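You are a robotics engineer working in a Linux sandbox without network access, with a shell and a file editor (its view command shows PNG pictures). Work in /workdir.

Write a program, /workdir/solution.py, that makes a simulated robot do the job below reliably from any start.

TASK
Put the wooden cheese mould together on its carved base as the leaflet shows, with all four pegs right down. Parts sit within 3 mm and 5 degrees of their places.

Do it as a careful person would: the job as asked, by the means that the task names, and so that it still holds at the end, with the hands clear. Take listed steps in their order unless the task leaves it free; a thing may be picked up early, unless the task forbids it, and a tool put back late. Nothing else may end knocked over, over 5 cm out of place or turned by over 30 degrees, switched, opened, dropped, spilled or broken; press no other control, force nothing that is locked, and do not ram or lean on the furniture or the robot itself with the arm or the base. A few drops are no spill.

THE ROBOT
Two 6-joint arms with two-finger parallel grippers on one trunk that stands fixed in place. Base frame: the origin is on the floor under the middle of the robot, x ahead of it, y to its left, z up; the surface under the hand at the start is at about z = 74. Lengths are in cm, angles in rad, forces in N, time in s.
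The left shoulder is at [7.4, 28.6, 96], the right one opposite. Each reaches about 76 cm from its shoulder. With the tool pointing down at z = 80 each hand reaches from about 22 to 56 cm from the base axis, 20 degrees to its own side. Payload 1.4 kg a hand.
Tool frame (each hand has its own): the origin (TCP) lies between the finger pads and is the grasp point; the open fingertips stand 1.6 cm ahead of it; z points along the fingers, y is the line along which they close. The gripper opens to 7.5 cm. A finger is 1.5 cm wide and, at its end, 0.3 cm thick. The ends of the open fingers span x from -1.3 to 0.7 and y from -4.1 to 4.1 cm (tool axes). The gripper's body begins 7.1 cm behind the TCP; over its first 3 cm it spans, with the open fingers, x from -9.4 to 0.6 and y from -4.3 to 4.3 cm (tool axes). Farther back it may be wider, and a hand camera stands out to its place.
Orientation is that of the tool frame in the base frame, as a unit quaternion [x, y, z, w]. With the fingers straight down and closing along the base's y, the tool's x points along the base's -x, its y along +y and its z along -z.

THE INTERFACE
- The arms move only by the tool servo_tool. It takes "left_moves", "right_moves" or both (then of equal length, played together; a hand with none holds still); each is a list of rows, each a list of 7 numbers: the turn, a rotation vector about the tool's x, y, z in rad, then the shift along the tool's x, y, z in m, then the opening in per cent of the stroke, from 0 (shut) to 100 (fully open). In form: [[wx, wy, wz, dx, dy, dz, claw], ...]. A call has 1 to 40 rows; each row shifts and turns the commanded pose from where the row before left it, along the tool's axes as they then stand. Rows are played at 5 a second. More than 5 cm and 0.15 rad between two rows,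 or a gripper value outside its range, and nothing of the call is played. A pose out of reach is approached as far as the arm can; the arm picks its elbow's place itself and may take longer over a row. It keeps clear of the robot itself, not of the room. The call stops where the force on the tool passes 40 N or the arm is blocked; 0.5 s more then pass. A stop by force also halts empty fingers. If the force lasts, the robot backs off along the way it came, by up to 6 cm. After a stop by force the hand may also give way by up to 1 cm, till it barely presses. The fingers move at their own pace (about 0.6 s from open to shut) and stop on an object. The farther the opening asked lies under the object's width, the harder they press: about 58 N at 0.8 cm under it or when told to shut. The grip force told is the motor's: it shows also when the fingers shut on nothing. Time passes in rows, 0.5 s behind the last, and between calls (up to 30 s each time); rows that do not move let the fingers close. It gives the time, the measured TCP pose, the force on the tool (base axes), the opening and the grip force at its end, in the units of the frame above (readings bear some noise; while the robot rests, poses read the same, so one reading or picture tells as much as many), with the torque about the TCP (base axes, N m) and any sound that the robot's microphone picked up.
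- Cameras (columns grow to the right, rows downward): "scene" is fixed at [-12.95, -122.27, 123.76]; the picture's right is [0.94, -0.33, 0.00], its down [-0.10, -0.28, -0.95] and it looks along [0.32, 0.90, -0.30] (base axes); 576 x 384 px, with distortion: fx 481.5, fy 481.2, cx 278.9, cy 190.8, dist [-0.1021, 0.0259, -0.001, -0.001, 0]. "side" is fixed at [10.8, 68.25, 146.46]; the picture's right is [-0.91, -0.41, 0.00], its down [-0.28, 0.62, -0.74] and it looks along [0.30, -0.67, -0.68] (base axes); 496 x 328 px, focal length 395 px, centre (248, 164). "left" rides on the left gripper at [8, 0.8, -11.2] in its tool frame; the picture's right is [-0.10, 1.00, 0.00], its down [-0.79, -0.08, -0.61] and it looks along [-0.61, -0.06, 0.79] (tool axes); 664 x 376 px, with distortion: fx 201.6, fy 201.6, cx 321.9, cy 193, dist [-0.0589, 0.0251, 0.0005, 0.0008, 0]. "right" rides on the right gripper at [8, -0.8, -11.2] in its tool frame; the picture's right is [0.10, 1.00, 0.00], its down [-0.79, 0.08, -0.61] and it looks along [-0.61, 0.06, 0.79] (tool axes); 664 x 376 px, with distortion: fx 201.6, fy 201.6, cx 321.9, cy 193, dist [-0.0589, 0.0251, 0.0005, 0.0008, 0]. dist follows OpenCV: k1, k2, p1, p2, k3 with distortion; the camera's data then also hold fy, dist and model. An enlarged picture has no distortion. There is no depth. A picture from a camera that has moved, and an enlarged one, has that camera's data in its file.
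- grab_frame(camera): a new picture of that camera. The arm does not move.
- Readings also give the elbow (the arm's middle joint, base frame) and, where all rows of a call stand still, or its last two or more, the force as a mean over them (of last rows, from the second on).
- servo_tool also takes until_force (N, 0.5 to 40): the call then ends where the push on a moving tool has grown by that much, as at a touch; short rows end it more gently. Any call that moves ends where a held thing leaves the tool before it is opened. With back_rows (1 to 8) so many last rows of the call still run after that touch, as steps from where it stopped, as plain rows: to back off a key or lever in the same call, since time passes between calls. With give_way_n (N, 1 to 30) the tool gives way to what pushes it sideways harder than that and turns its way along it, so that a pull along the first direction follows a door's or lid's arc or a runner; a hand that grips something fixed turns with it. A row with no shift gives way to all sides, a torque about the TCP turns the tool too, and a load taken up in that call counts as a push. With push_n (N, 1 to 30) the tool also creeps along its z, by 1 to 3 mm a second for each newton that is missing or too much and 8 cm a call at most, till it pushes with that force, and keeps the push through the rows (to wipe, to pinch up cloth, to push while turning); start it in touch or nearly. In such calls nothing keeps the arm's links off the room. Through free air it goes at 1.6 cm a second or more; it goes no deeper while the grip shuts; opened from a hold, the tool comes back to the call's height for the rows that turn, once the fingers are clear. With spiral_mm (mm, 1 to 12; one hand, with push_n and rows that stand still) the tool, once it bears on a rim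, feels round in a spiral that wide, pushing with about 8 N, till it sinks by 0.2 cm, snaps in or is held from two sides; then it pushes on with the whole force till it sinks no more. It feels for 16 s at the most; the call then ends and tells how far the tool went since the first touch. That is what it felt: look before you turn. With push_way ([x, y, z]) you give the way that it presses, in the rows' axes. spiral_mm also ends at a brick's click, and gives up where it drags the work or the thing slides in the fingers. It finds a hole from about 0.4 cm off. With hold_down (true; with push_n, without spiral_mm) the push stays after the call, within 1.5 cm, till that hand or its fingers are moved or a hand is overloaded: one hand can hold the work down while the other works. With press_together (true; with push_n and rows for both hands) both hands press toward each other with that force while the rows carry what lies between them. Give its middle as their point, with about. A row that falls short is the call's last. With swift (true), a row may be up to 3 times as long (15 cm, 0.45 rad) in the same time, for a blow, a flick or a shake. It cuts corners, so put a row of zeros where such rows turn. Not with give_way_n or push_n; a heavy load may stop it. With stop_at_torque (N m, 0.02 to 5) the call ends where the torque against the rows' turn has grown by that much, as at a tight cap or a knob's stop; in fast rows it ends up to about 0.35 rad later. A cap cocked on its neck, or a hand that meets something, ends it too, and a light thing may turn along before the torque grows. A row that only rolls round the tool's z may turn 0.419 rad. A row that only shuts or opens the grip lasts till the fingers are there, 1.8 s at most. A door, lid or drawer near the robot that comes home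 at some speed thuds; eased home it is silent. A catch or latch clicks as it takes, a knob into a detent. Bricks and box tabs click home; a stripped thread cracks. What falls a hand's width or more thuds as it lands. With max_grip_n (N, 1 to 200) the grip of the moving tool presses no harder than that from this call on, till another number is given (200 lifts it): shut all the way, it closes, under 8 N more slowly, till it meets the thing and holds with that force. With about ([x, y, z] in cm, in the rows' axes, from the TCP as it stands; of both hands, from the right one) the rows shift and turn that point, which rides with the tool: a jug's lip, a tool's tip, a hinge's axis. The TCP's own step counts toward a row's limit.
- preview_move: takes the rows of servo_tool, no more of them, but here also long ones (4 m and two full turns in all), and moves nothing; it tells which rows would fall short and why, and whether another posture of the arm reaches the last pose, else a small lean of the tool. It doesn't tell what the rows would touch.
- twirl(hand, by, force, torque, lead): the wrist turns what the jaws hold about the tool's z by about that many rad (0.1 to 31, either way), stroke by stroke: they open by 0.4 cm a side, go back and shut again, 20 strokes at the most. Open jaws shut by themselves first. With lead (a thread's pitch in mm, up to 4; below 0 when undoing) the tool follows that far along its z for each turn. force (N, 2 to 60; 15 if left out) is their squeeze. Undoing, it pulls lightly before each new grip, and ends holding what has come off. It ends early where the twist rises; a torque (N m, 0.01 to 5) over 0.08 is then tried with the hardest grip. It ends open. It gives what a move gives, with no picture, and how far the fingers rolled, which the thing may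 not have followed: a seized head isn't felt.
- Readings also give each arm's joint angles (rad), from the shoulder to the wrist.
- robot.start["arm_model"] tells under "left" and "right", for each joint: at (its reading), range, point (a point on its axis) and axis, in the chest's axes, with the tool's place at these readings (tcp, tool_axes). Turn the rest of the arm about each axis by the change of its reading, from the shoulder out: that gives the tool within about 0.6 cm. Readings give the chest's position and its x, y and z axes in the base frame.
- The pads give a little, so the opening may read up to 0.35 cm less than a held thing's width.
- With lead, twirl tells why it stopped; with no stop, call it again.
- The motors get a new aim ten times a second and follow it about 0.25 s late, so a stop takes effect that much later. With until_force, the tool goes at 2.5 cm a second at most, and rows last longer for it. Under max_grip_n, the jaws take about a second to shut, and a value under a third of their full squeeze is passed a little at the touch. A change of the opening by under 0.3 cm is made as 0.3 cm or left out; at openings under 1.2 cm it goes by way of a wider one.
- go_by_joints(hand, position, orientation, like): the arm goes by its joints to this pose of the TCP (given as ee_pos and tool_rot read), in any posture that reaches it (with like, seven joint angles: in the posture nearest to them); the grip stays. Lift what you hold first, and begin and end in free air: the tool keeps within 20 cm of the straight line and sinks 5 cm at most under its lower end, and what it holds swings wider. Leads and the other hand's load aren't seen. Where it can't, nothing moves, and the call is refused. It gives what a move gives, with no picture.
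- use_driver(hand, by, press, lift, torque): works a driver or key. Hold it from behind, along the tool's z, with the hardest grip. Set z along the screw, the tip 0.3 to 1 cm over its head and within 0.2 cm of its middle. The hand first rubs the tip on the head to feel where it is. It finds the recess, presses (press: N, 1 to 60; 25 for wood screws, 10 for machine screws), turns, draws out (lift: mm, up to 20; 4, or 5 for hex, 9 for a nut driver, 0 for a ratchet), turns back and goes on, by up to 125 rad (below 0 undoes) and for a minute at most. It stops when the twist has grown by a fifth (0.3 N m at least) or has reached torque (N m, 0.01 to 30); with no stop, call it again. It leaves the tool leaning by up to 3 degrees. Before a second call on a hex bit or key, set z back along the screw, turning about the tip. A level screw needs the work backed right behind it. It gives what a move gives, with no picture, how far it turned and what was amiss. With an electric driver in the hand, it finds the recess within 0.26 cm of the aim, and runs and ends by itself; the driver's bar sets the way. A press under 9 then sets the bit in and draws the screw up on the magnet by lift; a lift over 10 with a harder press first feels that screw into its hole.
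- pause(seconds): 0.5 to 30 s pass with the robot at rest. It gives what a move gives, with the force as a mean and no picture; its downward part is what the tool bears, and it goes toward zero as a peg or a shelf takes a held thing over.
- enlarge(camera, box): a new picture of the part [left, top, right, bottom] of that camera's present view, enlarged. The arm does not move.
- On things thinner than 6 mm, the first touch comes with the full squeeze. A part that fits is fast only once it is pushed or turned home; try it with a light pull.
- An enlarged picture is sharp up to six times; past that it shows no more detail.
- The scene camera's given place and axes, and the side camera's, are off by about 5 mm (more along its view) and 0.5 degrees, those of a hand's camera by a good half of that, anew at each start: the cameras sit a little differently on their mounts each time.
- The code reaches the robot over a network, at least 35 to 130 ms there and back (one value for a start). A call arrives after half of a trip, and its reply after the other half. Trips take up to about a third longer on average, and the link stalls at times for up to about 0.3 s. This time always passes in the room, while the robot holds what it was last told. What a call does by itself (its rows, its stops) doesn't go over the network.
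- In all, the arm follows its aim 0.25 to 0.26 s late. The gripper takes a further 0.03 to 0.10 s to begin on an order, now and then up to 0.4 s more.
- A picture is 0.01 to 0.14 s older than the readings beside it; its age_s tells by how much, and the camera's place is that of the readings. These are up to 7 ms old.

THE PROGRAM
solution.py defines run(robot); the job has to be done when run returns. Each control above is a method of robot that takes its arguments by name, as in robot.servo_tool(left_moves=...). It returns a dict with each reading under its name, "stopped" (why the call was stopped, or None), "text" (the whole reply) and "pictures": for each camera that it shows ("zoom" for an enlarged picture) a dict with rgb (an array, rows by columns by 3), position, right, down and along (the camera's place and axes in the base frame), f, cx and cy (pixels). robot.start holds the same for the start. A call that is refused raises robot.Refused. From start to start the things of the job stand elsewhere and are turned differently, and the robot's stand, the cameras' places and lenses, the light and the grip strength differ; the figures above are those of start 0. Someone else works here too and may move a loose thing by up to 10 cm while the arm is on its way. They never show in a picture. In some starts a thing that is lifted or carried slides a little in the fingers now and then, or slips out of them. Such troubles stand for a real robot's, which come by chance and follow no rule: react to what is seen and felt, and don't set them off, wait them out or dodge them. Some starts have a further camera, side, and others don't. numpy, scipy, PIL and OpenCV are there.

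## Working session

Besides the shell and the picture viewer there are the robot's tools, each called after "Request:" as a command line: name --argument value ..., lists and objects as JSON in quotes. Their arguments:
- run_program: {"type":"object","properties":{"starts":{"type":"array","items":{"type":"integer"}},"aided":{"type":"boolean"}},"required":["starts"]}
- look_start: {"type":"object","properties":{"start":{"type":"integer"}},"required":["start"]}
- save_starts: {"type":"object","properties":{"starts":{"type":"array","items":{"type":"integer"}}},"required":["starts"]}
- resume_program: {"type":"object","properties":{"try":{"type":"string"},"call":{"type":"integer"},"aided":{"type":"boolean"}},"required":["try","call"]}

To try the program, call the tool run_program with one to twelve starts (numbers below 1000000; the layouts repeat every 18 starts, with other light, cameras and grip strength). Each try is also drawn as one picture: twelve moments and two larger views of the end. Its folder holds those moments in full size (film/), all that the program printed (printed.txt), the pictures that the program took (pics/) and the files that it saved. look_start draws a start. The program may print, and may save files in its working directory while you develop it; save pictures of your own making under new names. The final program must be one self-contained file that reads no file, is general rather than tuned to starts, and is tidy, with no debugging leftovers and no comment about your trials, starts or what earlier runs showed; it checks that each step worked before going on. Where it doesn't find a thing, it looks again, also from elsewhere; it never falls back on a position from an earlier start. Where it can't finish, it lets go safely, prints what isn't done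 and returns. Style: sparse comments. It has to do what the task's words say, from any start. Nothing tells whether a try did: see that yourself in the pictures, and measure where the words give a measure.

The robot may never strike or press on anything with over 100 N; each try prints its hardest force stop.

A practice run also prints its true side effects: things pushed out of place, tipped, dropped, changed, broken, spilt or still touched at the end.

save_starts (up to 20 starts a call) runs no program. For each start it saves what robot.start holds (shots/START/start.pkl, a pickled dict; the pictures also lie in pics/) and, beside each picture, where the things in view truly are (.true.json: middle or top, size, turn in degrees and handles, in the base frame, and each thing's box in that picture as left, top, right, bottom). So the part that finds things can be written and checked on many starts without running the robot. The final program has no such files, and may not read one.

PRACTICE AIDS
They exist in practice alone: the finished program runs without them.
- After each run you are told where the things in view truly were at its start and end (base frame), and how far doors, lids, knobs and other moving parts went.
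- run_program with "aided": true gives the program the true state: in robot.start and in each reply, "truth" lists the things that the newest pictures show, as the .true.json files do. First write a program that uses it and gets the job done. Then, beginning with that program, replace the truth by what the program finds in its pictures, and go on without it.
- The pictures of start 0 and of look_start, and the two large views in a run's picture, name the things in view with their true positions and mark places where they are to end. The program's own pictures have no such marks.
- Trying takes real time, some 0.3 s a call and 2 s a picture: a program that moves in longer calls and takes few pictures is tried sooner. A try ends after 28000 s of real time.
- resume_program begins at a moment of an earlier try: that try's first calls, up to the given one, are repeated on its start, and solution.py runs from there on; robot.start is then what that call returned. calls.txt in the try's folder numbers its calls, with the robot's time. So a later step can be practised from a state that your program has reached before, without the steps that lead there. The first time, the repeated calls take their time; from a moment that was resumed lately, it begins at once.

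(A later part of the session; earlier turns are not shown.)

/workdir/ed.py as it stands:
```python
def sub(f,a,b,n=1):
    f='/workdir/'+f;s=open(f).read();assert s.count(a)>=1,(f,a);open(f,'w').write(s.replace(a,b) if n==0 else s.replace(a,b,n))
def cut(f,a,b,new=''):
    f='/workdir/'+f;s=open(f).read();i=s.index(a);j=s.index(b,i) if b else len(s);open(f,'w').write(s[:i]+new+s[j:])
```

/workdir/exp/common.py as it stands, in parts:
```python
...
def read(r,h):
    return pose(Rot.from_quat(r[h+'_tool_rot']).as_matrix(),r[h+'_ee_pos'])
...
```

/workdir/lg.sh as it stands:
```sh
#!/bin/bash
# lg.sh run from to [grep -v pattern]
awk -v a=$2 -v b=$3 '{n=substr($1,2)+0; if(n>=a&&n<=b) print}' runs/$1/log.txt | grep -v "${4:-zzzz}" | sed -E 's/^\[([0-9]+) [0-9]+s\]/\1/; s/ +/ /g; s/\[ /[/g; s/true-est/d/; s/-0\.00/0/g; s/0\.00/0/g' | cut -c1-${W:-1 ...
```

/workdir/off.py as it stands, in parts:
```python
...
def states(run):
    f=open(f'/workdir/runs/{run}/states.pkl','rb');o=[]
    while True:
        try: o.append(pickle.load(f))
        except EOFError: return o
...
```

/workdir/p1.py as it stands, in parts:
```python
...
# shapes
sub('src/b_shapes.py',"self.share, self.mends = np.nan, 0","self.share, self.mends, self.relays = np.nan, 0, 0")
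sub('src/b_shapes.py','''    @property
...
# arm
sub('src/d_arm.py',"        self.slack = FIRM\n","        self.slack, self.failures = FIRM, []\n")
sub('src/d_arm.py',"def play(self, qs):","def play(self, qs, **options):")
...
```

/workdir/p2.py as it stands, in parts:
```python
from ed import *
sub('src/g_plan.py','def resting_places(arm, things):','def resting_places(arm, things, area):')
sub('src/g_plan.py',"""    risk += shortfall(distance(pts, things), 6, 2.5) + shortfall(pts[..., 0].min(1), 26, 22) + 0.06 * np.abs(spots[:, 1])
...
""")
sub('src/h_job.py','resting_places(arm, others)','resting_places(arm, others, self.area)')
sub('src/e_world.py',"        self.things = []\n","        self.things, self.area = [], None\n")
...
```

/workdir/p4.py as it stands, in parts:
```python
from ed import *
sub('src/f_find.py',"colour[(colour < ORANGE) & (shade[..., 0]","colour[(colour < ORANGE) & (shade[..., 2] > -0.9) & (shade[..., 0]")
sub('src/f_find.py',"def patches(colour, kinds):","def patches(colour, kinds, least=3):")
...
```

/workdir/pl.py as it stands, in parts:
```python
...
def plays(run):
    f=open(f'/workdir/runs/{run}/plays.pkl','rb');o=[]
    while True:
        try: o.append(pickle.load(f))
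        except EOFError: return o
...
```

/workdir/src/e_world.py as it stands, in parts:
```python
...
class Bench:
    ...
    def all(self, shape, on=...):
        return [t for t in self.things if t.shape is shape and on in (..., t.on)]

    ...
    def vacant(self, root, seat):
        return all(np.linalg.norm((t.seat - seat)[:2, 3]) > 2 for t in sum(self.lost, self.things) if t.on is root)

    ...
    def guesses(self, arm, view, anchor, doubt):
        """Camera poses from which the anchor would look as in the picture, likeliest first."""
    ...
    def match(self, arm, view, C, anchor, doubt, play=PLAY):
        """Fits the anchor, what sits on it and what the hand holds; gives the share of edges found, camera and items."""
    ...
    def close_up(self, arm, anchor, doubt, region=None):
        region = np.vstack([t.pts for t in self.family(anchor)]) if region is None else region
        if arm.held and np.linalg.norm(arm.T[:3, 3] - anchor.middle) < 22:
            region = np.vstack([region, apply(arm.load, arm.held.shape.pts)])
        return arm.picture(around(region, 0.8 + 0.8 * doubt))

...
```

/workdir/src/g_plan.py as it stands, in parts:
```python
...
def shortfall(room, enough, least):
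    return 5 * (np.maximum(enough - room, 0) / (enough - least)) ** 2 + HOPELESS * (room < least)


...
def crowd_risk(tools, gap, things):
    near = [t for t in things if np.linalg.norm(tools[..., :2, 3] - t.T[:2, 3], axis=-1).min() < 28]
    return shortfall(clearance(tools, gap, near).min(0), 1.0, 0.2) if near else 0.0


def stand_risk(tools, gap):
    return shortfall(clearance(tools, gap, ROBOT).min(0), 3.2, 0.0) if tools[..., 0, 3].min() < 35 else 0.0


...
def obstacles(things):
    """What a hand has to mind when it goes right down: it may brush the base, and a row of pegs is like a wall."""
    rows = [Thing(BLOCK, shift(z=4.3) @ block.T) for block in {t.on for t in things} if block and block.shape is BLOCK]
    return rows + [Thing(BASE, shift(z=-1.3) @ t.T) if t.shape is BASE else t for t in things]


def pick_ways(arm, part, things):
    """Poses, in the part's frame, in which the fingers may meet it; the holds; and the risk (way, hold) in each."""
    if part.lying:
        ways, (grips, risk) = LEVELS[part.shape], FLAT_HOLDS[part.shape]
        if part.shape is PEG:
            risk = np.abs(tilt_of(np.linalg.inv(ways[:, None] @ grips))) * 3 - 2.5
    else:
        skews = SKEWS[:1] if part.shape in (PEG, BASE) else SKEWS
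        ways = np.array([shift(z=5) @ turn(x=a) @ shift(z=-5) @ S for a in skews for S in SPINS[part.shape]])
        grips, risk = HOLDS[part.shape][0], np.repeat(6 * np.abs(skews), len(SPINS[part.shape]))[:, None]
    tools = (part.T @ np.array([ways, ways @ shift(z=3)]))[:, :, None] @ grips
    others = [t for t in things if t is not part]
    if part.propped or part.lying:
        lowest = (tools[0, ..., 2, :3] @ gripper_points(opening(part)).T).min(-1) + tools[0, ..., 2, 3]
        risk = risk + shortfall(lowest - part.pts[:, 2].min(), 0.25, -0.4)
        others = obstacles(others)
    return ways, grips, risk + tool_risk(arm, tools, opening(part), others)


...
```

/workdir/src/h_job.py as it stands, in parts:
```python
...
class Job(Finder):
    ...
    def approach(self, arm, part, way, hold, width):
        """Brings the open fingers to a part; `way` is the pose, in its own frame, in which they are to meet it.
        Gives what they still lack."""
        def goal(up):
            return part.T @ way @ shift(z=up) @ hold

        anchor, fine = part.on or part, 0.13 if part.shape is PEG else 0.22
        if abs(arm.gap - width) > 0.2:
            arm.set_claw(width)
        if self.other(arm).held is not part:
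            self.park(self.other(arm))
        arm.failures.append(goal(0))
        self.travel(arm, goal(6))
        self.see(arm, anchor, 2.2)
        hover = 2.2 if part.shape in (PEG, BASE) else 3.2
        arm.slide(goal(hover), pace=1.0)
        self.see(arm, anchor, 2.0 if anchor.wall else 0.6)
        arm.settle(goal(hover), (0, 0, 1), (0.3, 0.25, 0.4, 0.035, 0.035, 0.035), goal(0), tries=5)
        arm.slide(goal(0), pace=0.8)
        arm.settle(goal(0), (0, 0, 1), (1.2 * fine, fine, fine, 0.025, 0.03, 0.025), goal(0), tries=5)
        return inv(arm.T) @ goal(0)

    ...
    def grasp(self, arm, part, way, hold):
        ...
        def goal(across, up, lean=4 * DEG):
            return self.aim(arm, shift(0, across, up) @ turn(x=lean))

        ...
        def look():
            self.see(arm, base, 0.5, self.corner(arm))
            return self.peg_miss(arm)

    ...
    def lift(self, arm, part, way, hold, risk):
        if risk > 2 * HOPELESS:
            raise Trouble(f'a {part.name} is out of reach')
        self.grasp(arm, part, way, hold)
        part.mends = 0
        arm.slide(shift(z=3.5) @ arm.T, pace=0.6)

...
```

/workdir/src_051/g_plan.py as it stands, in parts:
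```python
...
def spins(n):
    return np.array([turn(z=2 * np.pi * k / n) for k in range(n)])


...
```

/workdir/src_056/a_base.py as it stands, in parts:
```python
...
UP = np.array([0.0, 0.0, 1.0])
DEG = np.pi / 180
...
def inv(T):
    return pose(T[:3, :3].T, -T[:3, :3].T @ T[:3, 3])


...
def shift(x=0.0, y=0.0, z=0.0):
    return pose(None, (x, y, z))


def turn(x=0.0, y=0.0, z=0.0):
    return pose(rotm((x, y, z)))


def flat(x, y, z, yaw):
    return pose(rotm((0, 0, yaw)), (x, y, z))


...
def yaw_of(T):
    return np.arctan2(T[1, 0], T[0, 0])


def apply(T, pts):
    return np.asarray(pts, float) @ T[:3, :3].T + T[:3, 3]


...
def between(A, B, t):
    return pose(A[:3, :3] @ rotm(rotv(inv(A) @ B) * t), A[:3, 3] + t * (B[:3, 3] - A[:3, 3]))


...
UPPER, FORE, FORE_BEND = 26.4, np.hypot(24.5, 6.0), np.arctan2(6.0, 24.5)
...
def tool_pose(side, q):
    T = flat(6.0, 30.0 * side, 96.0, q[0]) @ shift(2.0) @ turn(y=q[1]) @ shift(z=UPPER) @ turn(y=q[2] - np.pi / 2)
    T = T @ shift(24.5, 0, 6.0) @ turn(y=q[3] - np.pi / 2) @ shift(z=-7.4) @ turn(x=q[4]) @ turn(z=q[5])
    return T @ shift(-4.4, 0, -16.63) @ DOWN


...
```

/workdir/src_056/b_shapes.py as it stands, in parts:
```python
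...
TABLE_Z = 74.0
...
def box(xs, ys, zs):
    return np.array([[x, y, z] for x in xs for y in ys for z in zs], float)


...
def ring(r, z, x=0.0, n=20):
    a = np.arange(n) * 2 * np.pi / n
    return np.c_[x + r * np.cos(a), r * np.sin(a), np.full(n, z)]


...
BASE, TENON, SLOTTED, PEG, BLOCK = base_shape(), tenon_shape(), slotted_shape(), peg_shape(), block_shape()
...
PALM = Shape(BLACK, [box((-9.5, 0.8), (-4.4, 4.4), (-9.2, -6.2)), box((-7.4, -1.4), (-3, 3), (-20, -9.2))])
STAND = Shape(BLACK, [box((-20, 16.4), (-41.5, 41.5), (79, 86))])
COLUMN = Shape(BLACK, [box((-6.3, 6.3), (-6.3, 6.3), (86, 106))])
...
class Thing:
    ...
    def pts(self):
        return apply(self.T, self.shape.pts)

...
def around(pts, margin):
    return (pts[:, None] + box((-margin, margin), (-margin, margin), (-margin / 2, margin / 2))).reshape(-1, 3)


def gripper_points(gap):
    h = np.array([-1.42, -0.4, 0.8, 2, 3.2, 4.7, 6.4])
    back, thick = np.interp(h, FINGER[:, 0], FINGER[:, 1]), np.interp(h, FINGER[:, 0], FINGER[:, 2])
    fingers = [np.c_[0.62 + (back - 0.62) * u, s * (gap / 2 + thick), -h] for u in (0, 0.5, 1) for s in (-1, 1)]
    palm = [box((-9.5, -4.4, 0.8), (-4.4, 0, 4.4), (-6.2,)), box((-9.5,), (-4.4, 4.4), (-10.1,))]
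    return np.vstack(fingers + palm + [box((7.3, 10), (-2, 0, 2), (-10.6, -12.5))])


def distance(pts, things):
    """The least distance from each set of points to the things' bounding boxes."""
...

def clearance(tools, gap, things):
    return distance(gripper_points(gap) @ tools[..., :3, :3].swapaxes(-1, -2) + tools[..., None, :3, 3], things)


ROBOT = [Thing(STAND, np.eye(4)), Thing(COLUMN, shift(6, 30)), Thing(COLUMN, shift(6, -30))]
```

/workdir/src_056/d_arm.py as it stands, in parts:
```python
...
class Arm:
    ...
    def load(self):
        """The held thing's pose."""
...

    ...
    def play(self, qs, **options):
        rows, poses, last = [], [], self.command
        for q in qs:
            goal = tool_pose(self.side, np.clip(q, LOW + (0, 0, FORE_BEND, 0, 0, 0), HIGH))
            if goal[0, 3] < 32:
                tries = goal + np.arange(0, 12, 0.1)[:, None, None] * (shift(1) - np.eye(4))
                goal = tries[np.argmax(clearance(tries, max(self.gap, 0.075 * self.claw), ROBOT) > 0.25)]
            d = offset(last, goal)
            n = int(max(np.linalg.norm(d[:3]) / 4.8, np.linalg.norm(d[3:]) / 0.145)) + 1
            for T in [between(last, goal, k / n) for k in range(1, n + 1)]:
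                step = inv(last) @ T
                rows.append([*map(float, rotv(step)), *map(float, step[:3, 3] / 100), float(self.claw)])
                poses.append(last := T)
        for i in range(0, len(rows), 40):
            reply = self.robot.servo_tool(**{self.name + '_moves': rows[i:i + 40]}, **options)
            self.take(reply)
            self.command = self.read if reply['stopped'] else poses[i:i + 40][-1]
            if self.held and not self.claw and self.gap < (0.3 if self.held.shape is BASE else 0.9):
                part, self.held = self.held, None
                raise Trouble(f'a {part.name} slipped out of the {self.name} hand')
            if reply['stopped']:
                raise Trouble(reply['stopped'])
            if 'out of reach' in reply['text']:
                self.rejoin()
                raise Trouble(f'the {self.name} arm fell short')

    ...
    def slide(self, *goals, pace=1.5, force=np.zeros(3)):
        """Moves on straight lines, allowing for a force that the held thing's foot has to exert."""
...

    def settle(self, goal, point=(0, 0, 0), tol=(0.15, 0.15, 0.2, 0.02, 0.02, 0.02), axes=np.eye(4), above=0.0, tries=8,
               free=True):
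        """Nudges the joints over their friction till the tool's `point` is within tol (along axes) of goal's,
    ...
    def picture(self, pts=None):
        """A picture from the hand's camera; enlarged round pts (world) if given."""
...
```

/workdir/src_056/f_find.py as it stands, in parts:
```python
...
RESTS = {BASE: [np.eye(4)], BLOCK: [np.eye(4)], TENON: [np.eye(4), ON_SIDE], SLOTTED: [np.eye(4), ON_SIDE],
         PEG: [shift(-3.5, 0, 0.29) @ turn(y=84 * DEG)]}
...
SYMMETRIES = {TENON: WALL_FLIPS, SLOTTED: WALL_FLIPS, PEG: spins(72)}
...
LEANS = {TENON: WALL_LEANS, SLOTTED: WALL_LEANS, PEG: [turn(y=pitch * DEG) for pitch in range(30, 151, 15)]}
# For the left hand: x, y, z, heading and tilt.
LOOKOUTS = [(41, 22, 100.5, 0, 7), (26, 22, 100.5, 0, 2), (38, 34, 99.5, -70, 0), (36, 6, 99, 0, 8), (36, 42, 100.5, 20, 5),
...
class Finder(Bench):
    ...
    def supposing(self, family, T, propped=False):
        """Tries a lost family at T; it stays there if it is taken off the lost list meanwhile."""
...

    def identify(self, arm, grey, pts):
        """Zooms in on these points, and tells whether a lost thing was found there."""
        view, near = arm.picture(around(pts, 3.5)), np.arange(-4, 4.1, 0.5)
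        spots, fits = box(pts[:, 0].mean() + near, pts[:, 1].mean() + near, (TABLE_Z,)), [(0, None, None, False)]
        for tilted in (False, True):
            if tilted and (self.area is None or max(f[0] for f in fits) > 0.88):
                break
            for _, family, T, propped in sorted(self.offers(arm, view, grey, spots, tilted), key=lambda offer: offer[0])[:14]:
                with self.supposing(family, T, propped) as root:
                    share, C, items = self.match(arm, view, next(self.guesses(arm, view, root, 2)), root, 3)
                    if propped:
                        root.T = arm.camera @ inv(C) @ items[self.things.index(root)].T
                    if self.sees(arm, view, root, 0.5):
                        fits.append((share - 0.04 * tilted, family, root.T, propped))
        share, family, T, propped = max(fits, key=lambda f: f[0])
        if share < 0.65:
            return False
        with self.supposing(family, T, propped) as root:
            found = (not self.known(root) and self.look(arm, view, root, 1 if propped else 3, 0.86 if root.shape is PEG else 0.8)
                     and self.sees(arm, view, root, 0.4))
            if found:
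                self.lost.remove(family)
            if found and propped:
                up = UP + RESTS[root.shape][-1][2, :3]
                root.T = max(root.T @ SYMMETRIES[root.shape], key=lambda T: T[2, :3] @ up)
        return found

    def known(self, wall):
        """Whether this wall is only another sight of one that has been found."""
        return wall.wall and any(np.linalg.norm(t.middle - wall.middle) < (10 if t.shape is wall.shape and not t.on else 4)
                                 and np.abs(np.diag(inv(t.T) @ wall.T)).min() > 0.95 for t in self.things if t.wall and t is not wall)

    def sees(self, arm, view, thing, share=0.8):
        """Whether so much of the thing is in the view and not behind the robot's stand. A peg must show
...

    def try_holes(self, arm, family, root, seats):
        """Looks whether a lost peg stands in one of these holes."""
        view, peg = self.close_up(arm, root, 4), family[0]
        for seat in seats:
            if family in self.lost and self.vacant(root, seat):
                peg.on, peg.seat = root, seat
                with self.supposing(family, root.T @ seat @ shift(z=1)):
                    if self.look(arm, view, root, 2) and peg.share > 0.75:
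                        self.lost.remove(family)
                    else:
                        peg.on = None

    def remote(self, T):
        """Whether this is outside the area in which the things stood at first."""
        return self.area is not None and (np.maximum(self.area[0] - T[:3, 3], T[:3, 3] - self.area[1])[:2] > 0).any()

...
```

```bash
cd /workdir && for s in 198 199 201; do echo == $s; grep -E "DROP|LANDED.*peg.*tilt [^0]|TROUBLE|PROPPED|DRAG|wiped|TEXT" runs/059_start$s/log.txt | sed -E 's/ +/ /g' | cut -c1-190 | head -40; done
```

```text
== 198
[227 385s] TEXT servo_tool stopped in row 6 (left hand): the held thing left the tool; the commanded pose is now the measured one
[227 385s] TROUBLE a slotted wall slipped out of the left hand
[254 432s] PROPPED left slotted wall [40.08 30.13 74.99] [0.01 1.00 0.01] hold [1.44 0.00 1.70] tool z [-0.02 -0.09 -1.00] risk 0.1
[394 705s] DROP peg row 14 of 35
[395 709s] TEXT servo_tool heard: thud
[398 712s] LANDED mould peg [29.9, -3.5, 75.5] tilt 68 yaw -97.0
[398 712s] LANDED mould peg [49.3, -3.0, 79.8] tilt 2 yaw -110.0
[398 712s] TROUBLE a peg slipped out of the right hand
[446 797s] DRAG left peg [29.68 -3.15 75.64] z [ 0.16 -0.03 -0.99] [-3.98 0.43 0.00 0.22 1.99 0.00]
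[455 819s] TEXT servo_tool left hand out of reach, approached as far as the arm can: row 15 (row 15: the arm would meet the robot's body; short by 0.7 cm and 0.0 rad)
[456 820s] TROUBLE the left arm fell short
[488 876s] DRAG right peg [29.68 -3.10 75.70] z [ 0.27 -0.10 -0.96] [ 0.00 0.00 0.00 -0.43 -1.95 0.00]
[503 909s] wiped [ 0.20 -1.35 2.43 0.08 -0.05 -0.01]
[534 967s] PROPPED right peg [29.77 -3.45 75.61] [-0.93 0.04 0.36] hold [-0.18 0.00 1.78] tool z [ 0.01 0.04 -1.00] risk 9.3
[556 1023s] DROP peg row 9 of 25
[557 1027s] TEXT servo_tool heard: thud
[560 1030s] LANDED mould peg [25.4, -17.1, 74.7] tilt 84 yaw -116.0
[560 1030s] LANDED mould peg [49.3, -3.0, 79.8] tilt 2 yaw -110.0
[560 1030s] TROUBLE a peg slipped out of the right hand
[608 1112s] DRAG right peg [ 25.43 -16.96 74.74] z [-0.08 0.26 -0.96] [ 3.70 -1.52 0.00 0.00 0.00 0.00]
[622 1146s] wiped [ 5.05 -1.94 2.13 0.02 -0.01 0.00]
[666 1223s] PROPPED right peg [ 26.19 -16.87 74.79] [-1.00 0.00 0.10] hold [-0.00 0.00 1.80] tool z [ 0.00 -0.00 -1.00] risk 63.6
[685 1261s] TROUBLE the right hand does not get round the peg
[772 1436s] TROUBLE the left hand does not get round the peg
== 199
[329 543s] DROP peg row 10 of 34
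[330 546s] TEXT servo_tool heard: thud
[333 548s] LANDED mould peg [32.9, 12.6, 79.8] tilt 28 yaw -21.0
[333 548s] LANDED mould peg [54.3, 6.1, 79.7] tilt 1 yaw 20.0
[333 548s] TROUBLE a peg slipped out of the left hand
[487 798s] TROUBLE not found: peg
[628 1041s] TROUBLE not found: peg
== 201
[295 473s] DROP peg row 12 of 26
[296 476s] TEXT servo_tool heard: thud
[299 479s] LANDED mould peg [23.9, -19.0, 74.7] tilt 84 yaw -32.0
[299 479s] LANDED mould peg [53.2, -5.4, 79.8] tilt 2 yaw -159.0
[299 479s] TROUBLE a peg slipped out of the left hand
[344 548s] DRAG right peg [ 23.72 -19.30 74.82] z [-0.34 0.22 -0.91] [ 0.00 0.00 0.00 5.06 -3.23 0.00]
[359 575s] wiped [ 5.00 -3.08 -0.08 0.03 0.06 -0.03]
[401 646s] DRAG right peg [ 23.93 -19.60 74.66] z [-0.59 -0.17 -0.79] [ 0.00 0.00 0.00 3.12 -2.50 0.00]
[409 664s] TEXT servo_tool the right forearm leant on something, up to 18 N | stopped in row 14 (right hand): the arm was blocked (forearm on something outside); the commanded pose is now th
[409 664s] TROUBLE stopped in row 14 (right hand): the arm was blocked (forearm on something outside); the commanded pose is now the measured one
[456 739s] DRAG right peg [ 23.80 -19.00 74.75] z [-0.14 0.16 -0.98] [ 0.00 0.00 0.00 2.80 -2.86 0.00]
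[465 759s] wiped [ 4.09 -3.84 2.26 0.01 -0.01 -0.00]
[691 1149s] DROP peg row 5 of 10
[692 1151s] TEXT servo_tool heard: thud
[695 1153s] LANDED mould peg [35.4, -16.2, 74.7] tilt 84 yaw 121.0
[695 1153s] LANDED mould peg [36.5, -1.2, 79.8] tilt 1 yaw 147.0
[695 1153s] LANDED mould peg [45.3, 6.4, 79.8] tilt 1 yaw -124.0
[695 1153s] LANDED mould peg [54.7, -4.4, 79.8] tilt 1 yaw -154.0
[695 1153s] TROUBLE a peg slipped out of the right hand
```

View /workdir/runs/059_start199/film.png

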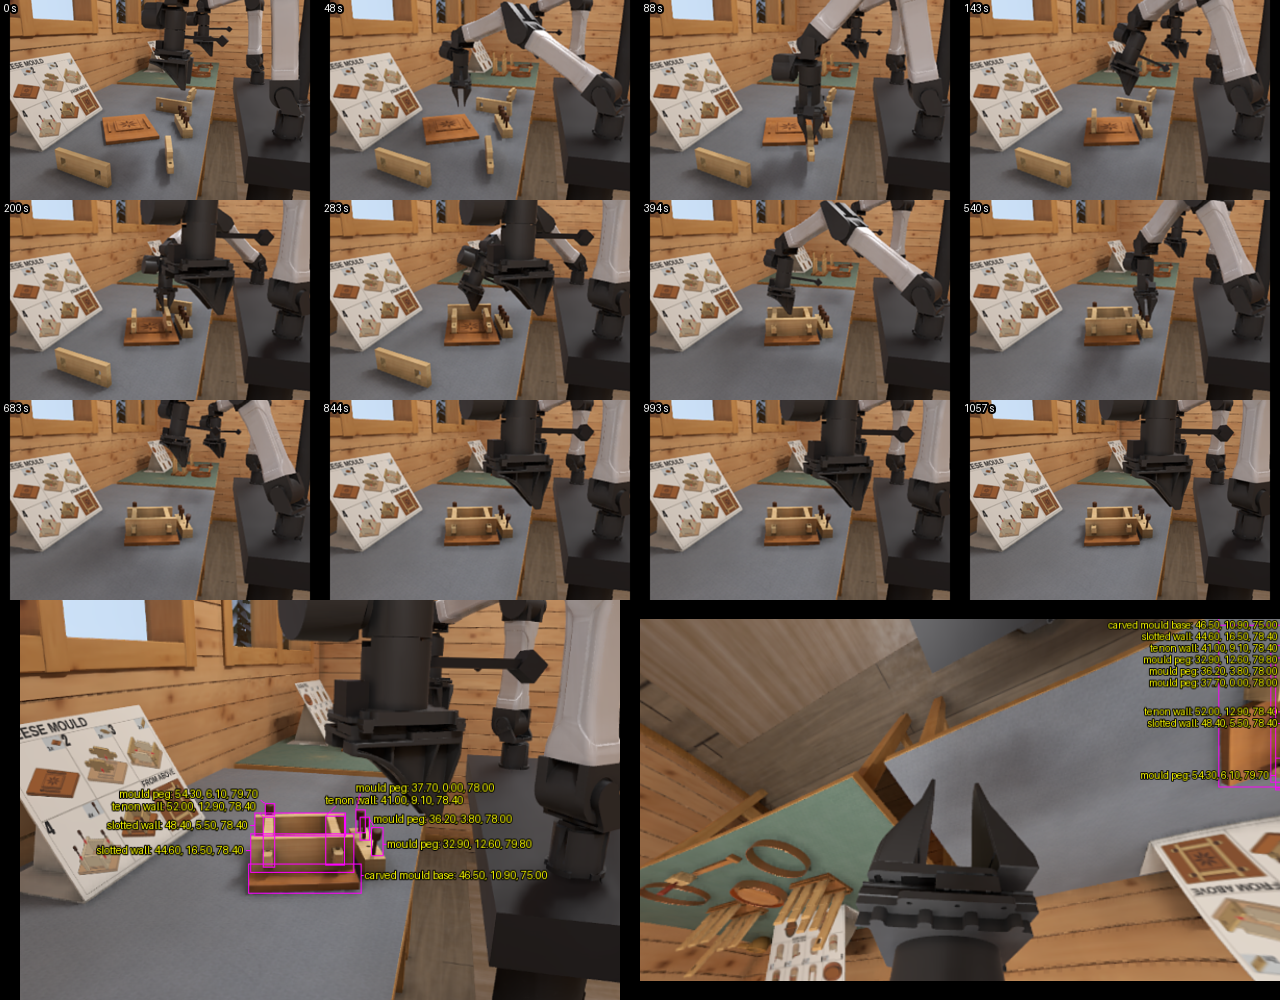

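```bash
cd /workdir && W=170 ./lg.sh 059_start201 401 412 ' tenon [01n]\| slott [01n]\|^[0-9]* peg ' | head -24; python3 - <<'E'
exec(open('/workdir/off.py').read())
f=open('runs/059_start201/plays.pkl','rb')
while True:
    try: p=pickle.load(f)
    except EOFError: break
    if 407<=p[0]<=409:
        q=p[6];print(p[0],p[1],p[2][-3:],q/DEG,p[8]);side=-1
        T = flat(6.0, 30.0 * side, 96.0, q[0]) @ shift(2.0) @ turn(y=q[1]) @ shift(z=UPPER) @ turn(y=q[2] - np.pi / 2);print(' elbow',T[:3,3])
        T = T @ shift(24.5, 0, 6.0) @ turn(y=q[3] - np.pi / 2);print(' wrist1',T[:3,3]);T=T @ shift(z=-7.4) @ turn(x=q[4]) @ turn(z=q[5]);print(' wrist2',T[:3,3])
        T=tool_pose(side,q);print(' tool',T[:3,3],'x',T[:3,0],'z',T[:3,2],'cam',apply(T,(8,0,-11.2)))
E
ls runs/059_start201/film
```

```text
401 look right base 0.89 [44.38 -2.80 -50.66] err [-0.04] [0.74 -1.02] f 347 
401 peg 0.99 [7.32 5.85 2.25 -0.17 -0.78 0] d [0.06 -0.12 0.05]
401 look right base 0.90 [44.37 -2.80 -50.67] err [-0.04] [0.77 -1.00] f 347 ASKEW
401 peg 0.99 [7.31 5.85 2.24 -0.24 -0.69 0] d [0.07 -0.12 0.06]
401 faults ['s0.8', 's0.1', 't0.0', 'p0.3', 't0.0']
401 DRAG right peg [23.93 -19.60 74.66] z [-0.59 -0.17 -0.79] [0 0 0 3.12 -2.50 0]
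404 look right peg 0.81 [26.04 -15.79 -127.26] err [-0.29] [1.31 -1.60] f 582 
405 slide miss [-0.01 0.11 -0.01] [0.02 0.11 -0.24] F [-0.4, -0.1, -0.4]
406 look right peg 0.86 [26.26 -15.92 -127.86] err [-0.43] [1.25 -1.46] f 679 
407 slide miss [0.13 0.09 -0.07] [0.18 -0.33 -0.35] F [-0.3, -0.3, 0.6]
408 settle True 1 [0.06 0.08 -0.01] [0.10 -0.13 -0.45]
409 TEXT servo_tool the right forearm leant on something, up to 18 N | stopped in row 14 (right hand): the arm was blocked (forearm on something outside); the commanded p
409 TROUBLE stopped in row 14 (right hand): the arm was blocked (forearm on something outside); the commanded pose is now the measured one
409 >> back_off
410 >> back_off
412 slide miss [0.27 0.05 -0.17] [0.24 -0.43 -0.31] F [-0.2, 0.0, 0.0]
412 >> survey
407 right ['approach', 'slide', 'follow'] [ 28.51  48.00 106.81  64.16   5.89  32.02] [-0.3, -0.3, 0.6]
 elbow [ 25.00 -19.68 113.67]
 wrist1 [ 38.93 -12.11  94.05]
 wrist2 [ 34.84 -14.33  88.30]
 tool [ 23.31 -21.29  77.59] x [-0.36 -0.79  0.49] z [-0.60 -0.21 -0.77] cam [ 27.16 -25.32  90.18]
408 right ['approach', 'settle', 'nudge'] [ 28.53  48.00 106.78  63.97   5.82  32.08] [0.3, 0.0, 0.2]
 elbow [ 25.00 -19.67 113.66]
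 wrist1 [ 38.93 -12.10  94.05]
 wrist2 [ 34.86 -14.31  88.28]
 tool [ 23.38 -21.28  77.53] x [-0.36 -0.80  0.49] z [-0.60 -0.21 -0.78] cam [ 27.19 -25.31  90.13]
409 right ['build', 'drag', 'wipe'] [ 25.38  51.97 103.18  64.53   4.49  33.90] [0.8, -0.9, -1.2]
 elbow [ 26.60 -20.23 112.26]
 wrist1 [ 40.82 -13.49  92.55]
 wrist2 [ 36.55 -15.51  86.86]
 tool [ 24.82 -22.34  76.28] x [-0.36 -0.79  0.50] z [-0.61 -0.20 -0.77] cam [ 28.73 -26.38  88.85]
00_0s.png
01_51s.png
02_94s.png
03_152s.png
04_252s.png
05_351s.png
06_534s.png
07_701s.png
08_870s.png
09_1089s.png
10_1216s.png
11_1353s.png
```

```bash
cd /workdir && python3 - <<'E'
from ed import *
cut('src/f_find.py',"    def identify(self, arm, grey, pts):","    def known(self, wall):",'''    def trials(self, arm, view, offers, handicap=0.0):
        """Fits what is offered; gives the same with the share of edges found in place of the misfit."""
        fits = []
        for _, family, T, propped in offers:
            with self.supposing(family, T, propped) as root:
                share, C, items = self.match(arm, view, next(self.guesses(arm, view, root, 2)), root, 3)
                if propped:
                    root.T = arm.camera @ inv(C) @ items[self.things.index(root)].T
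                if self.sees(arm, view, root, 0.5):
                    fits.append((share - handicap, family, root.T, propped))
        return fits

    def identify(self, arm, grey, pts):
        """Zooms in on these points, and tells whether a lost thing was found there."""
        view, near = arm.picture(around(pts, 3.5)), np.arange(-4, 4.1, 0.5)
        spots, fits = box(pts[:, 0].mean() + near, pts[:, 1].mean() + near, (TABLE_Z,)), []
        for tilted in (False, True):
            if not tilted or self.area is not None and all(f[0] < 0.88 for f in fits):
                offers = sorted(self.offers(arm, view, grey, spots, tilted), key=lambda offer: offer[0])
                fits += self.trials(arm, view, offers[:14], 0.04 * tilted)
        return self.accept(arm, view, fits)

    def accept(self, arm, view, fits):
        """Takes the best of these fits among the known things if it is good enough, and tells whether it was."""
        if all(f[0] < 0.65 for f in fits):
            return False
        _, family, T, propped = max(fits, key=lambda f: f[0])
        with self.supposing(family, T, propped) as root:
            found = (not self.known(root) and self.look(arm, view, root, 1 if propped else 3, 0.86 if root.shape is PEG else 0.8)
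                     and self.sees(arm, view, root, 0.4))
            if found:
                self.lost.remove(family)
            if found and propped:
                up = UP + RESTS[root.shape][-1][2, :3]
                root.T = max(root.T @ SYMMETRIES[root.shape], key=lambda T: T[2, :3] @ up)
        return found

''')
cut('src/f_find.py',"    def try_holes(self","    def remote(self",'''    def try_holes(self, arm, family, root, seats):
        """Looks whether a lost peg stands in one of these holes, or leans in its mouth."""
        view, peg = self.close_up(arm, root, 4), family[0]
        seats = [seat for seat in seats if self.vacant(root, seat)]
        for seat in seats:
            peg.on, peg.seat = root, seat
            with self.supposing(family, root.T @ seat @ shift(z=1)):
                if self.look(arm, view, root, 2) and peg.share > 0.75:
                    return self.lost.remove(family)
            peg.on = None
        leans = [(0, family, root.T @ seat @ lean, True) for seat in seats for lean in ASLANT]
        self.accept(arm, view, self.trials(arm, view, leans))

''')
sub('src/f_find.py',"# For the left hand: x, y","ASLANT = shift(z=2.3) @ spins(8) @ turn(y=25 * DEG)\n# For the left hand: x, y")
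sub('src/g_plan.py',"        others = obstacles(others)\n","        others = obstacles(others) if part.lying or part.wall else others\n")
sub('src/b_shapes.py','''def clearance(tools, gap, things):
    return distance(gripper_points(gap) @''','''def clearance(tools, pts, things):
    return distance(pts @''')
sub('src/d_arm.py',"clearance(tries, max(self.gap, 0.075 * self.claw), ROBOT)","clearance(tries, gripper_points(max(self.gap, 0.075 * self.claw)), ROBOT)")
sub('src/g_plan.py',"""    return shortfall(clearance(tools, gap, near).min(0), 1.0, 0.2) if near else 0.0""","""    return shortfall(clearance(tools, np.vstack([gripper_points(gap), WRIST]), near).min(0), 1.0, 0.2) if near else 0.0""")
sub('src/g_plan.py',"clearance(tools, gap, ROBOT)","clearance(tools, gripper_points(gap), ROBOT)")
sub('src/b_shapes.py',"STAND = Shape","WRIST = ring(7, -14.5, -4.4, 8)\nSTAND = Shape")
E
grep -n "clearance(" src/*.py exp/devlog.py | cut -c1-170; grep -n "identify\|'match'" exp/devlog.py | cut -c1-260; python3 - <<'E'
exec(open('/workdir/off.py').read())
print([(s['calls'],t[0]) for t,s in states('059_start199') if 330<s['calls']<345])
E
```

```text
src/b_shapes.py:163:def clearance(tools, pts, things):
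src/d_arm.py:73:                goal = tries[np.argmax(clearance(tries, gripper_points(max(self.gap, 0.075 * self.claw)), ROBOT) > 0.25)]
src/g_plan.py:49:    return shortfall(clearance(tools, np.vstack([gripper_points(gap), WRIST]), near).min(0), 1.0, 0.2) if near else 0.0
src/g_plan.py:53:    return shortfall(clearance(tools, gripper_points(gap), ROBOT).min(0), 3.2, 0.0) if tools[..., 0, 3].min() < 35 else 0.0
58:wrapm(Bench,'match',after_match)
100:def bid(self,arm,grey,pts): S.ident=1;log('identify',pts.mean(0));keep(self,('identify',arm.name,grey,pts))
102:wrapm(Job,'identify',aid,bid)
[(333, 'back_off'), (335, 'back_off'), (336, 'survey'), (338, 'search'), (339, 'identify'), (340, 'look'), (340, 'identify'), (341, 'identify'), (342, 'identify'), (344, 'look'), (344, 'look')]
```

```bash
cd /workdir && python3 - <<'E'
from ed import *
sub('src/f_find.py',"""                    return self.lost.remove(family)
""","""                    self.lost.remove(family)
                    return
""")
E
python3 mkres.py 059_start199 336 survey "undone=job.work()
job.clear()
print(undone,S.notes,S.calls,verdict(job))"
```

```text
(no output)
```

Request:
resume_program --try "059_start199" --call 336 --aided true

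```text
start 199: the program ran to its end; ended at 2428 s after 1229 calls; force stops 2, the hardest at 40 N; side effects: mould peg block tipped; picture: runs/060_start199/film.png
truly, at the start (base frame, cm): carved mould base middle [55.3, 11.1, 75.0], turned -59.0 degrees; tenon wall middle [35.4, 30.2, 77.0], turned -74.0 degrees; slotted wall middle [54.9, 43.1, 77.0], turned -102.0 degrees; tenon wall middle [37.2, -33.4, 77.0], turned 85.0 degrees; slotted wall middle [42.6, -11.5, 77.0], turned 75.0 degrees; mould peg middle [33.3, 11.3, 78.0], turned -69.0 degrees; mould peg middle [34.7, 7.6, 78.0], turned -69.0 degrees; mould peg middle [36.2, 3.9, 78.0], turned -69.0 degrees; mould peg middle [37.6, 0.2, 78.0], turned -69.0 degrees; peg block middle [35.5, 5.7, 75.6], turned -69.0 degrees
truly, at the end (base frame, cm): carved mould base middle [46.5, 10.1, 75.0], turned -71.0 degrees; tenon wall middle [52.0, 12.0, 78.4], turned -71.0 degrees; slotted wall middle [44.6, 15.6, 78.4], turned -71.0 degrees; tenon wall middle [41.0, 8.3, 78.4], turned -72.0 degrees; slotted wall middle [48.3, 4.6, 78.4], turned 109.0 degrees; mould peg middle [38.8, 15.0, 79.8], turned -147.0 degrees; mould peg middle [54.3, 5.2, 79.8], turned 20.0 degrees; mould peg middle [43.3, 1.5, 79.8], turned 48.0 degrees; mould peg middle [49.7, 18.8, 79.7], turned 143.0 degrees; peg block middle [50.5, 29.5, 75.6], turned -160.0 degrees
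Starting over from what is there: a peg does not find its hole
Starting over from what is there: a peg has left its hole
Starting over from what is there: a peg does not find its hole
Starting over from what is there: the peg has shifted in the left hand
Starting over from what is there: a peg is not in its place
Starting over from what is there: stopped in row 2 (left hand): the force on the tool passed its limit at 40 N (the readings are from after the stop); the commanded pose is now the measured one
Starting over from what is there: stopped in row 5 (left hand): the force on the tool passed its limit at 40 N (the readings are from after the stop); the commanded pose is now the measured one
[] ['prop', 'mend slott'] 1226 p0.04 p0.11 p0.15 p0.18 s0.02 s0.09 t0.01 t0.09
```

View /workdir/runs/060_start199/film.png

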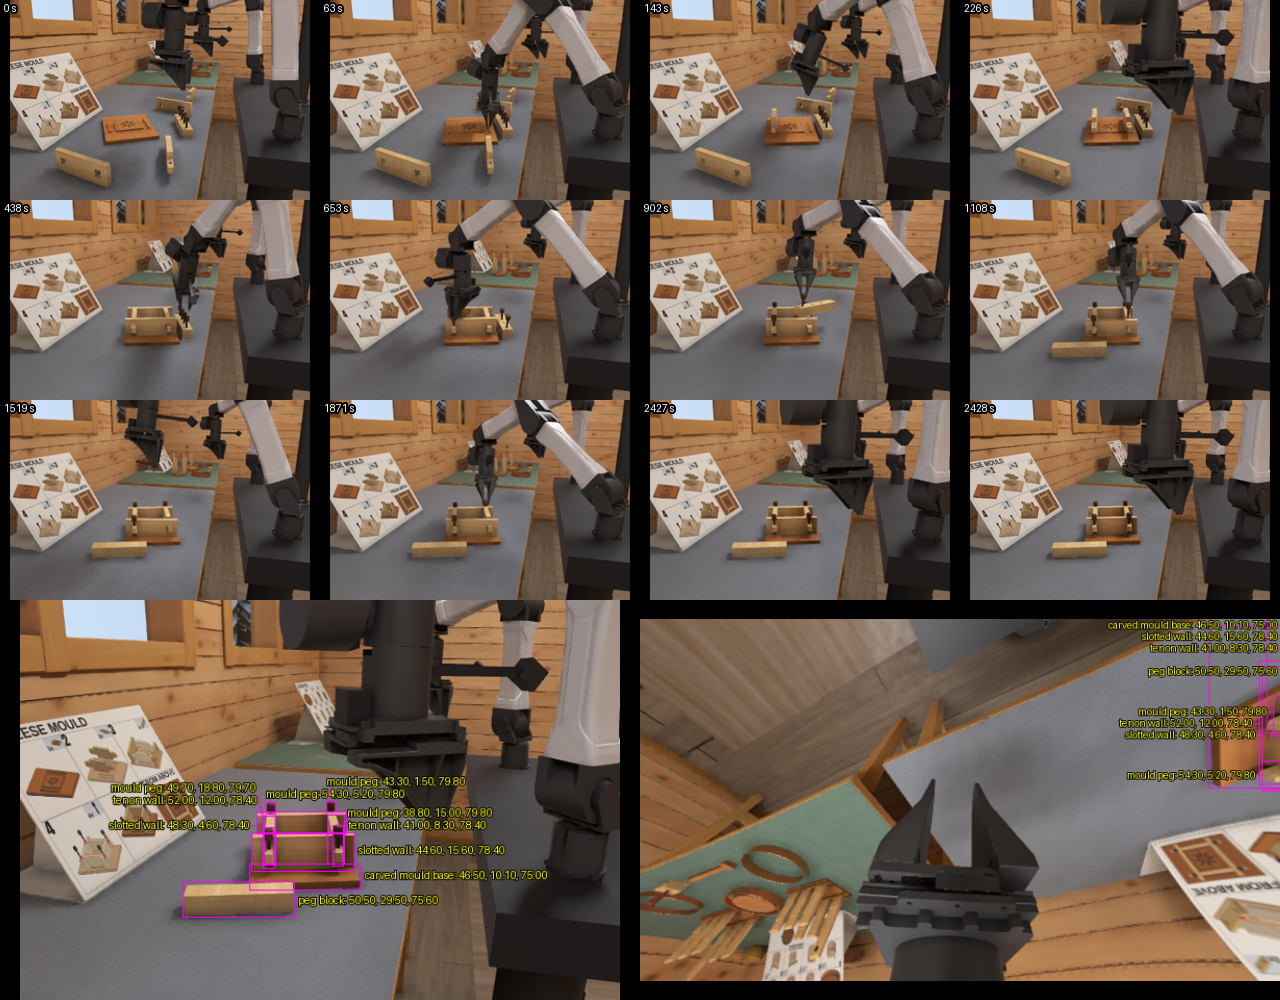

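```bash
cd /workdir && grep -E "DROP|TROUBLE|PROPPED|DRAG|wiped|TEXT|MEND|FOUND|MOVE|LIFT" runs/060_start199/log.txt | sed -E 's/ +/ /g' | cut -c1-170 | head -50
```

```text
[22 576s] FOUND peg block [37.68 5.84 75.60] true-est [-2.18 -0.24 0.00] yaw 5
[22 576s] FOUND base [49.30 10.16 75.00] true-est [-2.80 0.74 0.00] yaw 5
[22 576s] FOUND peg [35.71 13.08 79.69] true-est [-2.81 -0.48 0.11] yaw 61
[27 593s] MOVE peg [39.36 0.10] seat [-7.20 5.82] risk 0.1 left skew 0 hold [-0.00 0.00 7.05] tilt 0 yaw -115
[70 667s] MOVE peg [36.29 4.47] seat [ 7.20 -5.82] risk 0.1 left skew 0 hold [-0.00 0.00 7.05] tilt 0 yaw 50
[112 735s] MOVE peg [36.01 11.40] seat [-7.20 -5.82] risk 0.0 left skew 0 hold [-0.06 0.00 7.05] tilt 5 yaw -70
[112 735s] PROPPED left peg [35.71 13.08 79.69] [-0.49 -0.02 0.87] hold [-0.06 0.00 7.05] tool z [ 0.17 -0.45 -0.88] risk 0.0
[275 1002s] TROUBLE a peg does not find its hole
[279 1014s] TEXT servo_tool heard: thud
[315 1066s] FOUND peg [38.31 32.08 94.77] true-est [-0.01 0.32 0.33] yaw -51
[315 1066s] FOUND base [46.78 11.27 75.00] true-est [-0.28 -0.37 -0.00] yaw -1
[315 1066s] FOUND peg block [50.26 29.60 75.60] true-est [ 0.24 -0.10 -0.00] yaw -1
[370 1140s] TROUBLE a peg has left its hole
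[412 1204s] FOUND peg [38.29 32.07 94.50] true-est [ 0.31 -0.27 1.50] yaw -60
[412 1204s] FOUND base [46.79 11.27 75.00] true-est [-0.29 -0.37 -0.00] yaw -1
[412 1204s] FOUND peg block [50.33 29.56 75.60] true-est [ 0.17 -0.06 -0.00] yaw -1
[630 1505s] TROUBLE a peg does not find its hole
[671 1571s] FOUND peg [37.80 33.86 96.85] true-est [ 0.90 -2.56 0.75] yaw 86
[671 1571s] FOUND base [49.05 9.06 75.00] true-est [-2.55 1.84 -0.00] yaw 5
[671 1571s] FOUND peg block [50.36 29.59 75.60] true-est [ 0.14 -0.09 -0.00] yaw -1
[797 1729s] TROUBLE the peg has shifted in the left hand
[870 1848s] FOUND peg [37.37 42.41 97.10] true-est [0.63 0.99 2.80] yaw 68
[870 1848s] FOUND base [47.11 10.49 75.00] true-est [-0.81 0.41 -0.00] yaw -1
[870 1848s] FOUND peg block [50.95 29.16 75.60] true-est [-0.45 0.34 0.00] yaw -1
[963 1981s] MEND slotted wall [-5.80 0.00] 5.19
[992 2023s] TROUBLE a peg is not in its place
[1041 2098s] FOUND base [46.97 10.44 75.00] true-est [-0.47 -0.24 -0.00] yaw -1
[1041 2098s] FOUND peg block [50.34 29.58 75.60] true-est [ 0.16 -0.08 -0.00] yaw -1
[1041 2098s] FOUND peg [33.47 25.48 74.66] true-est [-0.17 0.32 0.04] yaw 57
[1044 2110s] MOVE peg [31.04 27.98] seat [-7.20 -5.82] risk 2.7 left skew 84 hold [-0.18 0.00 1.78] tilt 15 yaw -70
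[1044 2110s] LIFT left peg [33.47 25.48 74.66] [ 35.27 23.62 75.78 -178.46 0.00 134.09] risk 2.7
[1054 2127s] TEXT servo_tool stopped in row 2 (left hand): the force on the tool passed its limit at 40 N (the readings are from after the stop); the commanded pose is no
[1054 2127s] TROUBLE stopped in row 2 (left hand): the force on the tool passed its limit at 40 N (the readings are from after the stop); the commanded pose is now the me
[1105 2203s] FOUND base [46.93 10.44 75.00] true-est [-0.43 -0.34 0.00] yaw -1
[1105 2203s] FOUND peg block [50.31 29.62 75.60] true-est [ 0.19 -0.12 -0.00] yaw -1
[1105 2203s] FOUND peg [33.15 25.60 74.66] true-est [0.15 0.20 0.04] yaw 57
[1108 2216s] MOVE peg [30.72 28.08] seat [-7.20 -5.82] risk 5.2 left skew 84 hold [-0.40 0.00 1.67] tilt 35 yaw -70
[1108 2216s] LIFT left peg [33.15 25.60 74.66] [ 34.81 23.91 75.67 171.67 0.00 134.44] risk 5.2
[1115 2229s] TEXT servo_tool stopped in row 5 (left hand): the force on the tool passed its limit at 40 N (the readings are from after the stop); the commanded pose is no
[1115 2229s] TROUBLE stopped in row 5 (left hand): the force on the tool passed its limit at 40 N (the readings are from after the stop); the commanded pose is now the me
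[1166 2309s] FOUND base [46.88 10.46 75.00] true-est [-0.38 -0.36 0.00] yaw -1
[1166 2309s] FOUND peg block [50.29 29.60 75.60] true-est [ 0.21 -0.10 -0.00] yaw -1
[1166 2309s] FOUND peg [32.30 24.90 74.66] true-est [-0.00 0.20 -0.06] yaw -89
[1169 2321s] MOVE peg [30.35 27.78] seat [-7.20 -5.82] risk 5.8 left skew 84 hold [-0.06 0.00 1.80] tilt 5 yaw -70
[1169 2321s] LIFT left peg [32.30 24.90 74.66] [ 33.82 22.66 75.80 -179.83 0.00 124.14] risk 5.8
```

```bash
cd /workdir && W=150 ./lg.sh 060_start199 1045 1055 ' tenon [01n]\| slott [01n]\|^[0-9]* peg ' | head -14; W=150 ./lg.sh 060_start199 1109 1116 ' tenon [01n]\| slott [01n]\|^[0-9]* peg ' | head -12;  W=150 ./lg.sh 060_start199 1170 1185 ' tenon [01n]\| slott [01n]\|^[0-9]* peg ' | head -12; W=150 ./lg.sh 060_start199 113 128 ' tenon [01n]\| slott [01n]\|^[0-9]* peg ' | head -14; grep -n "def after_look" -A12 exp/devlog.py | cut -c1-230
```

```text
1045 claw 2.9 2.85
1048 look left peg 0.92 [30.58 28.60 -45.69] err [0.13] [0.43 -3.57] f 399 
1049 slide miss [0.51 -0.13 0.68] [-0.19 -1.32 0.09] F [0.6, 0.4, -0.7]
1050 look left peg 0.94 [30.67 28.54 -45.63] err [0.17] [0.32 -3.74] f 467 
1051 settle True 1 [-0.22 -0.03 -0.31] [0.52 1.18 0.10]
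1052 slide miss [0.61 -0.17 0.17] [-0.31 -1.51 -0.26] F [0.1, -0.4, 4.9]
1054 TEXT servo_tool stopped in row 2 (left hand): the force on the tool passed its limit at 40 N (the readings are from after the stop); the commande
1054 TROUBLE stopped in row 2 (left hand): the force on the tool passed its limit at 40 N (the readings are from after the stop); the commanded pose i
1054 >> back_off
1111 look left peg 0.95 [30.65 28.30 -45.90] err [0.53] [0.21 -3.85] f 448 
1112 slide miss [0.53 0 0.59] [0.11 -1.34 0.12] F [0.6, 0.4, -0.6]
1113 look left peg 0.92 [30.61 28.38 -46.41] err [0.59] [0.08 -3.99] f 500 
1114 settle True 1 [-0.13 -0.02 -0.22] [0.03 0.71 0.16]
1115 TEXT servo_tool stopped in row 5 (left hand): the force on the tool passed its limit at 40 N (the readings are from after the stop); the commande
1115 TROUBLE stopped in row 5 (left hand): the force on the tool passed its limit at 40 N (the readings are from after the stop); the commanded pose i
1115 >> back_off
1172 look left peg 0.90 [30.13 28.49 -55.96] err [-0.06] [0.29 -3.57] f 400 
1173 slide miss [0.51 -0.14 0.70] [-0.15 -1.39 -0.14] F [0.4, -0.3, -0.6]
1174 look left peg 0.93 [30.15 28.38 -55.93] err [-0.03] [0.21 -3.66] f 480 
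1175 settle True 1 [0.16 -0.16 0.13] [0.29 -0.15 -0.15]
1176 slide miss [0.76 -0.27 0.22] [-0.92 -1.79 0.02] F [0.7, -1.4, 3.2]
1177 settle True 1 [0 -0.01 0.02] [-0.42 0.17 0.17]
1178 claw 0 1.52
1179 slide miss [0.16 -0.09 0.17] [-0.08 -0.49 -0.12] F [0.4, -0.8, -0.2]
1179 >> upend
1182 look left base 0.93 [46.86 10.85 -70.61] err [0.62] [0.57 -3.11] f 205 
1182 peg 0.99 [7.25 -5.79 2.27 0.57 -0.06 0] d [-0.07 -0.03 0.03]
1182 peg 0.99 [-7.26 5.83 2.14 -0.08 -0.59 0] d [0.11 0.02 0.06]
115 look left peg 0.78 [33.29 10.79 103.93] err [0.25] [0.56 -3.53] f 681 
116 slide miss [0.01 -0.02 -0.20] [0.03 0.16 0.07] F [0.5, -0.1, -0.1]
117 look left peg 0.86 [33.54 11.22 105.88] err [0.25] [0.56 -3.53] f 851 
122 settle False 5 [-0.12 0.01 -0.01] [0.40 -2.75 1.63]
123 slide miss [0.34 -0.07 0.35] [-0.02 -0.77 0.12] F [0.5, 0.8, 0.0]
128 settle True 5 [-0.05 -0.05 -0.11] [0.27 0.46 -0.04]
66:def after_look(self,r,arm,view,anchor,*a,**k):
67-    share,C,items,view=S.last;S.pic+=1
68-    im=draw(view,C,items);cv2.putText(im,f'call {S.calls}',(5,370),0,.5,(255,255,0))
69-    cv2.imwrite(f'fit{S.calls:03d}.jpg',im[...,::-1],[1,88])
70-    e=arm.error
71-    log('look',arm.name,anchor.name,'%.2f'%share,six_flat(anchor.T)[[0,1,5]],'err',e[2:3],e[3:5]/DEG,'f',int(view.f),'' if r else 'FAILED','ASKEW' if 'play' in k else '')
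72-    tr=true_rel(anchor)
73-    for t in self.things:
74-        if t is arm.held or (t.on is anchor and anchor.shape is BASE):
75-            T=inv(anchor.T)@t.T;mid=apply(T,(0,0,t.shape.pts[:,2].max()/2))
76-            c=[p for s,p,_ in tr if s is t.shape]
77-            d=min(c,key=lambda p:np.linalg.norm(p-mid))-mid if c else ''
78-            log('      ','HELD' if t is arm.held else '    ',t.name[:5],'%.2f'%t.share,six_flat(T),'true-est',d,*(('grip',six(inv(arm.grip))[:3]) if t is arm.held else ()))
```

```bash
cd /workdir && python3 - <<'E'
from ed import *
sub('src/h_job.py',"""        arm.slide(goal(0), pace=0.8)
        arm.settle(goal(0), (0, 0, 1)""","""        arm.slide(goal(0.7 * part.lying), pace=0.8)
        arm.settle(goal(0), (0, 0, 1)""")
sub('src/h_job.py',"""        self.grasp(arm, part, way, hold)
        part.mends = 0
""","""        wedged = part.shape is PEG and part.propped and not part.lying
        self.grasp(arm, part, way, hold)
        part.mends = 0
        if wedged:
            upright = flat(*arm.load[:3, 3], yaw_of(arm.load)) @ inv(arm.grip)
            arm.slide(between(arm.T, upright, 0.5), upright, pace=0.3)
            arm.settle(upright, arm.grip[:3, 3], (0.3, 0.3, 0.4, 0.04, 0.04, 0.1), tries=3, free=False)
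""")
E
python3 - <<'E'
exec(open('/workdir/off.py').read())
print([(s['calls'],t[0]) for t,s in states('060_start199') if 100<s['calls']<116])
E
python3 mkres.py 060_start199 109 inspect "undone=job.build()
job.clear()
print(undone,S.notes,S.calls,verdict(job))"
```

```text
[(106, 'look'), (107, 'let_go'), (109, 'inspect'), (112, 'look'), (112, 'look'), (112, 'move'), (115, 'look')]
```

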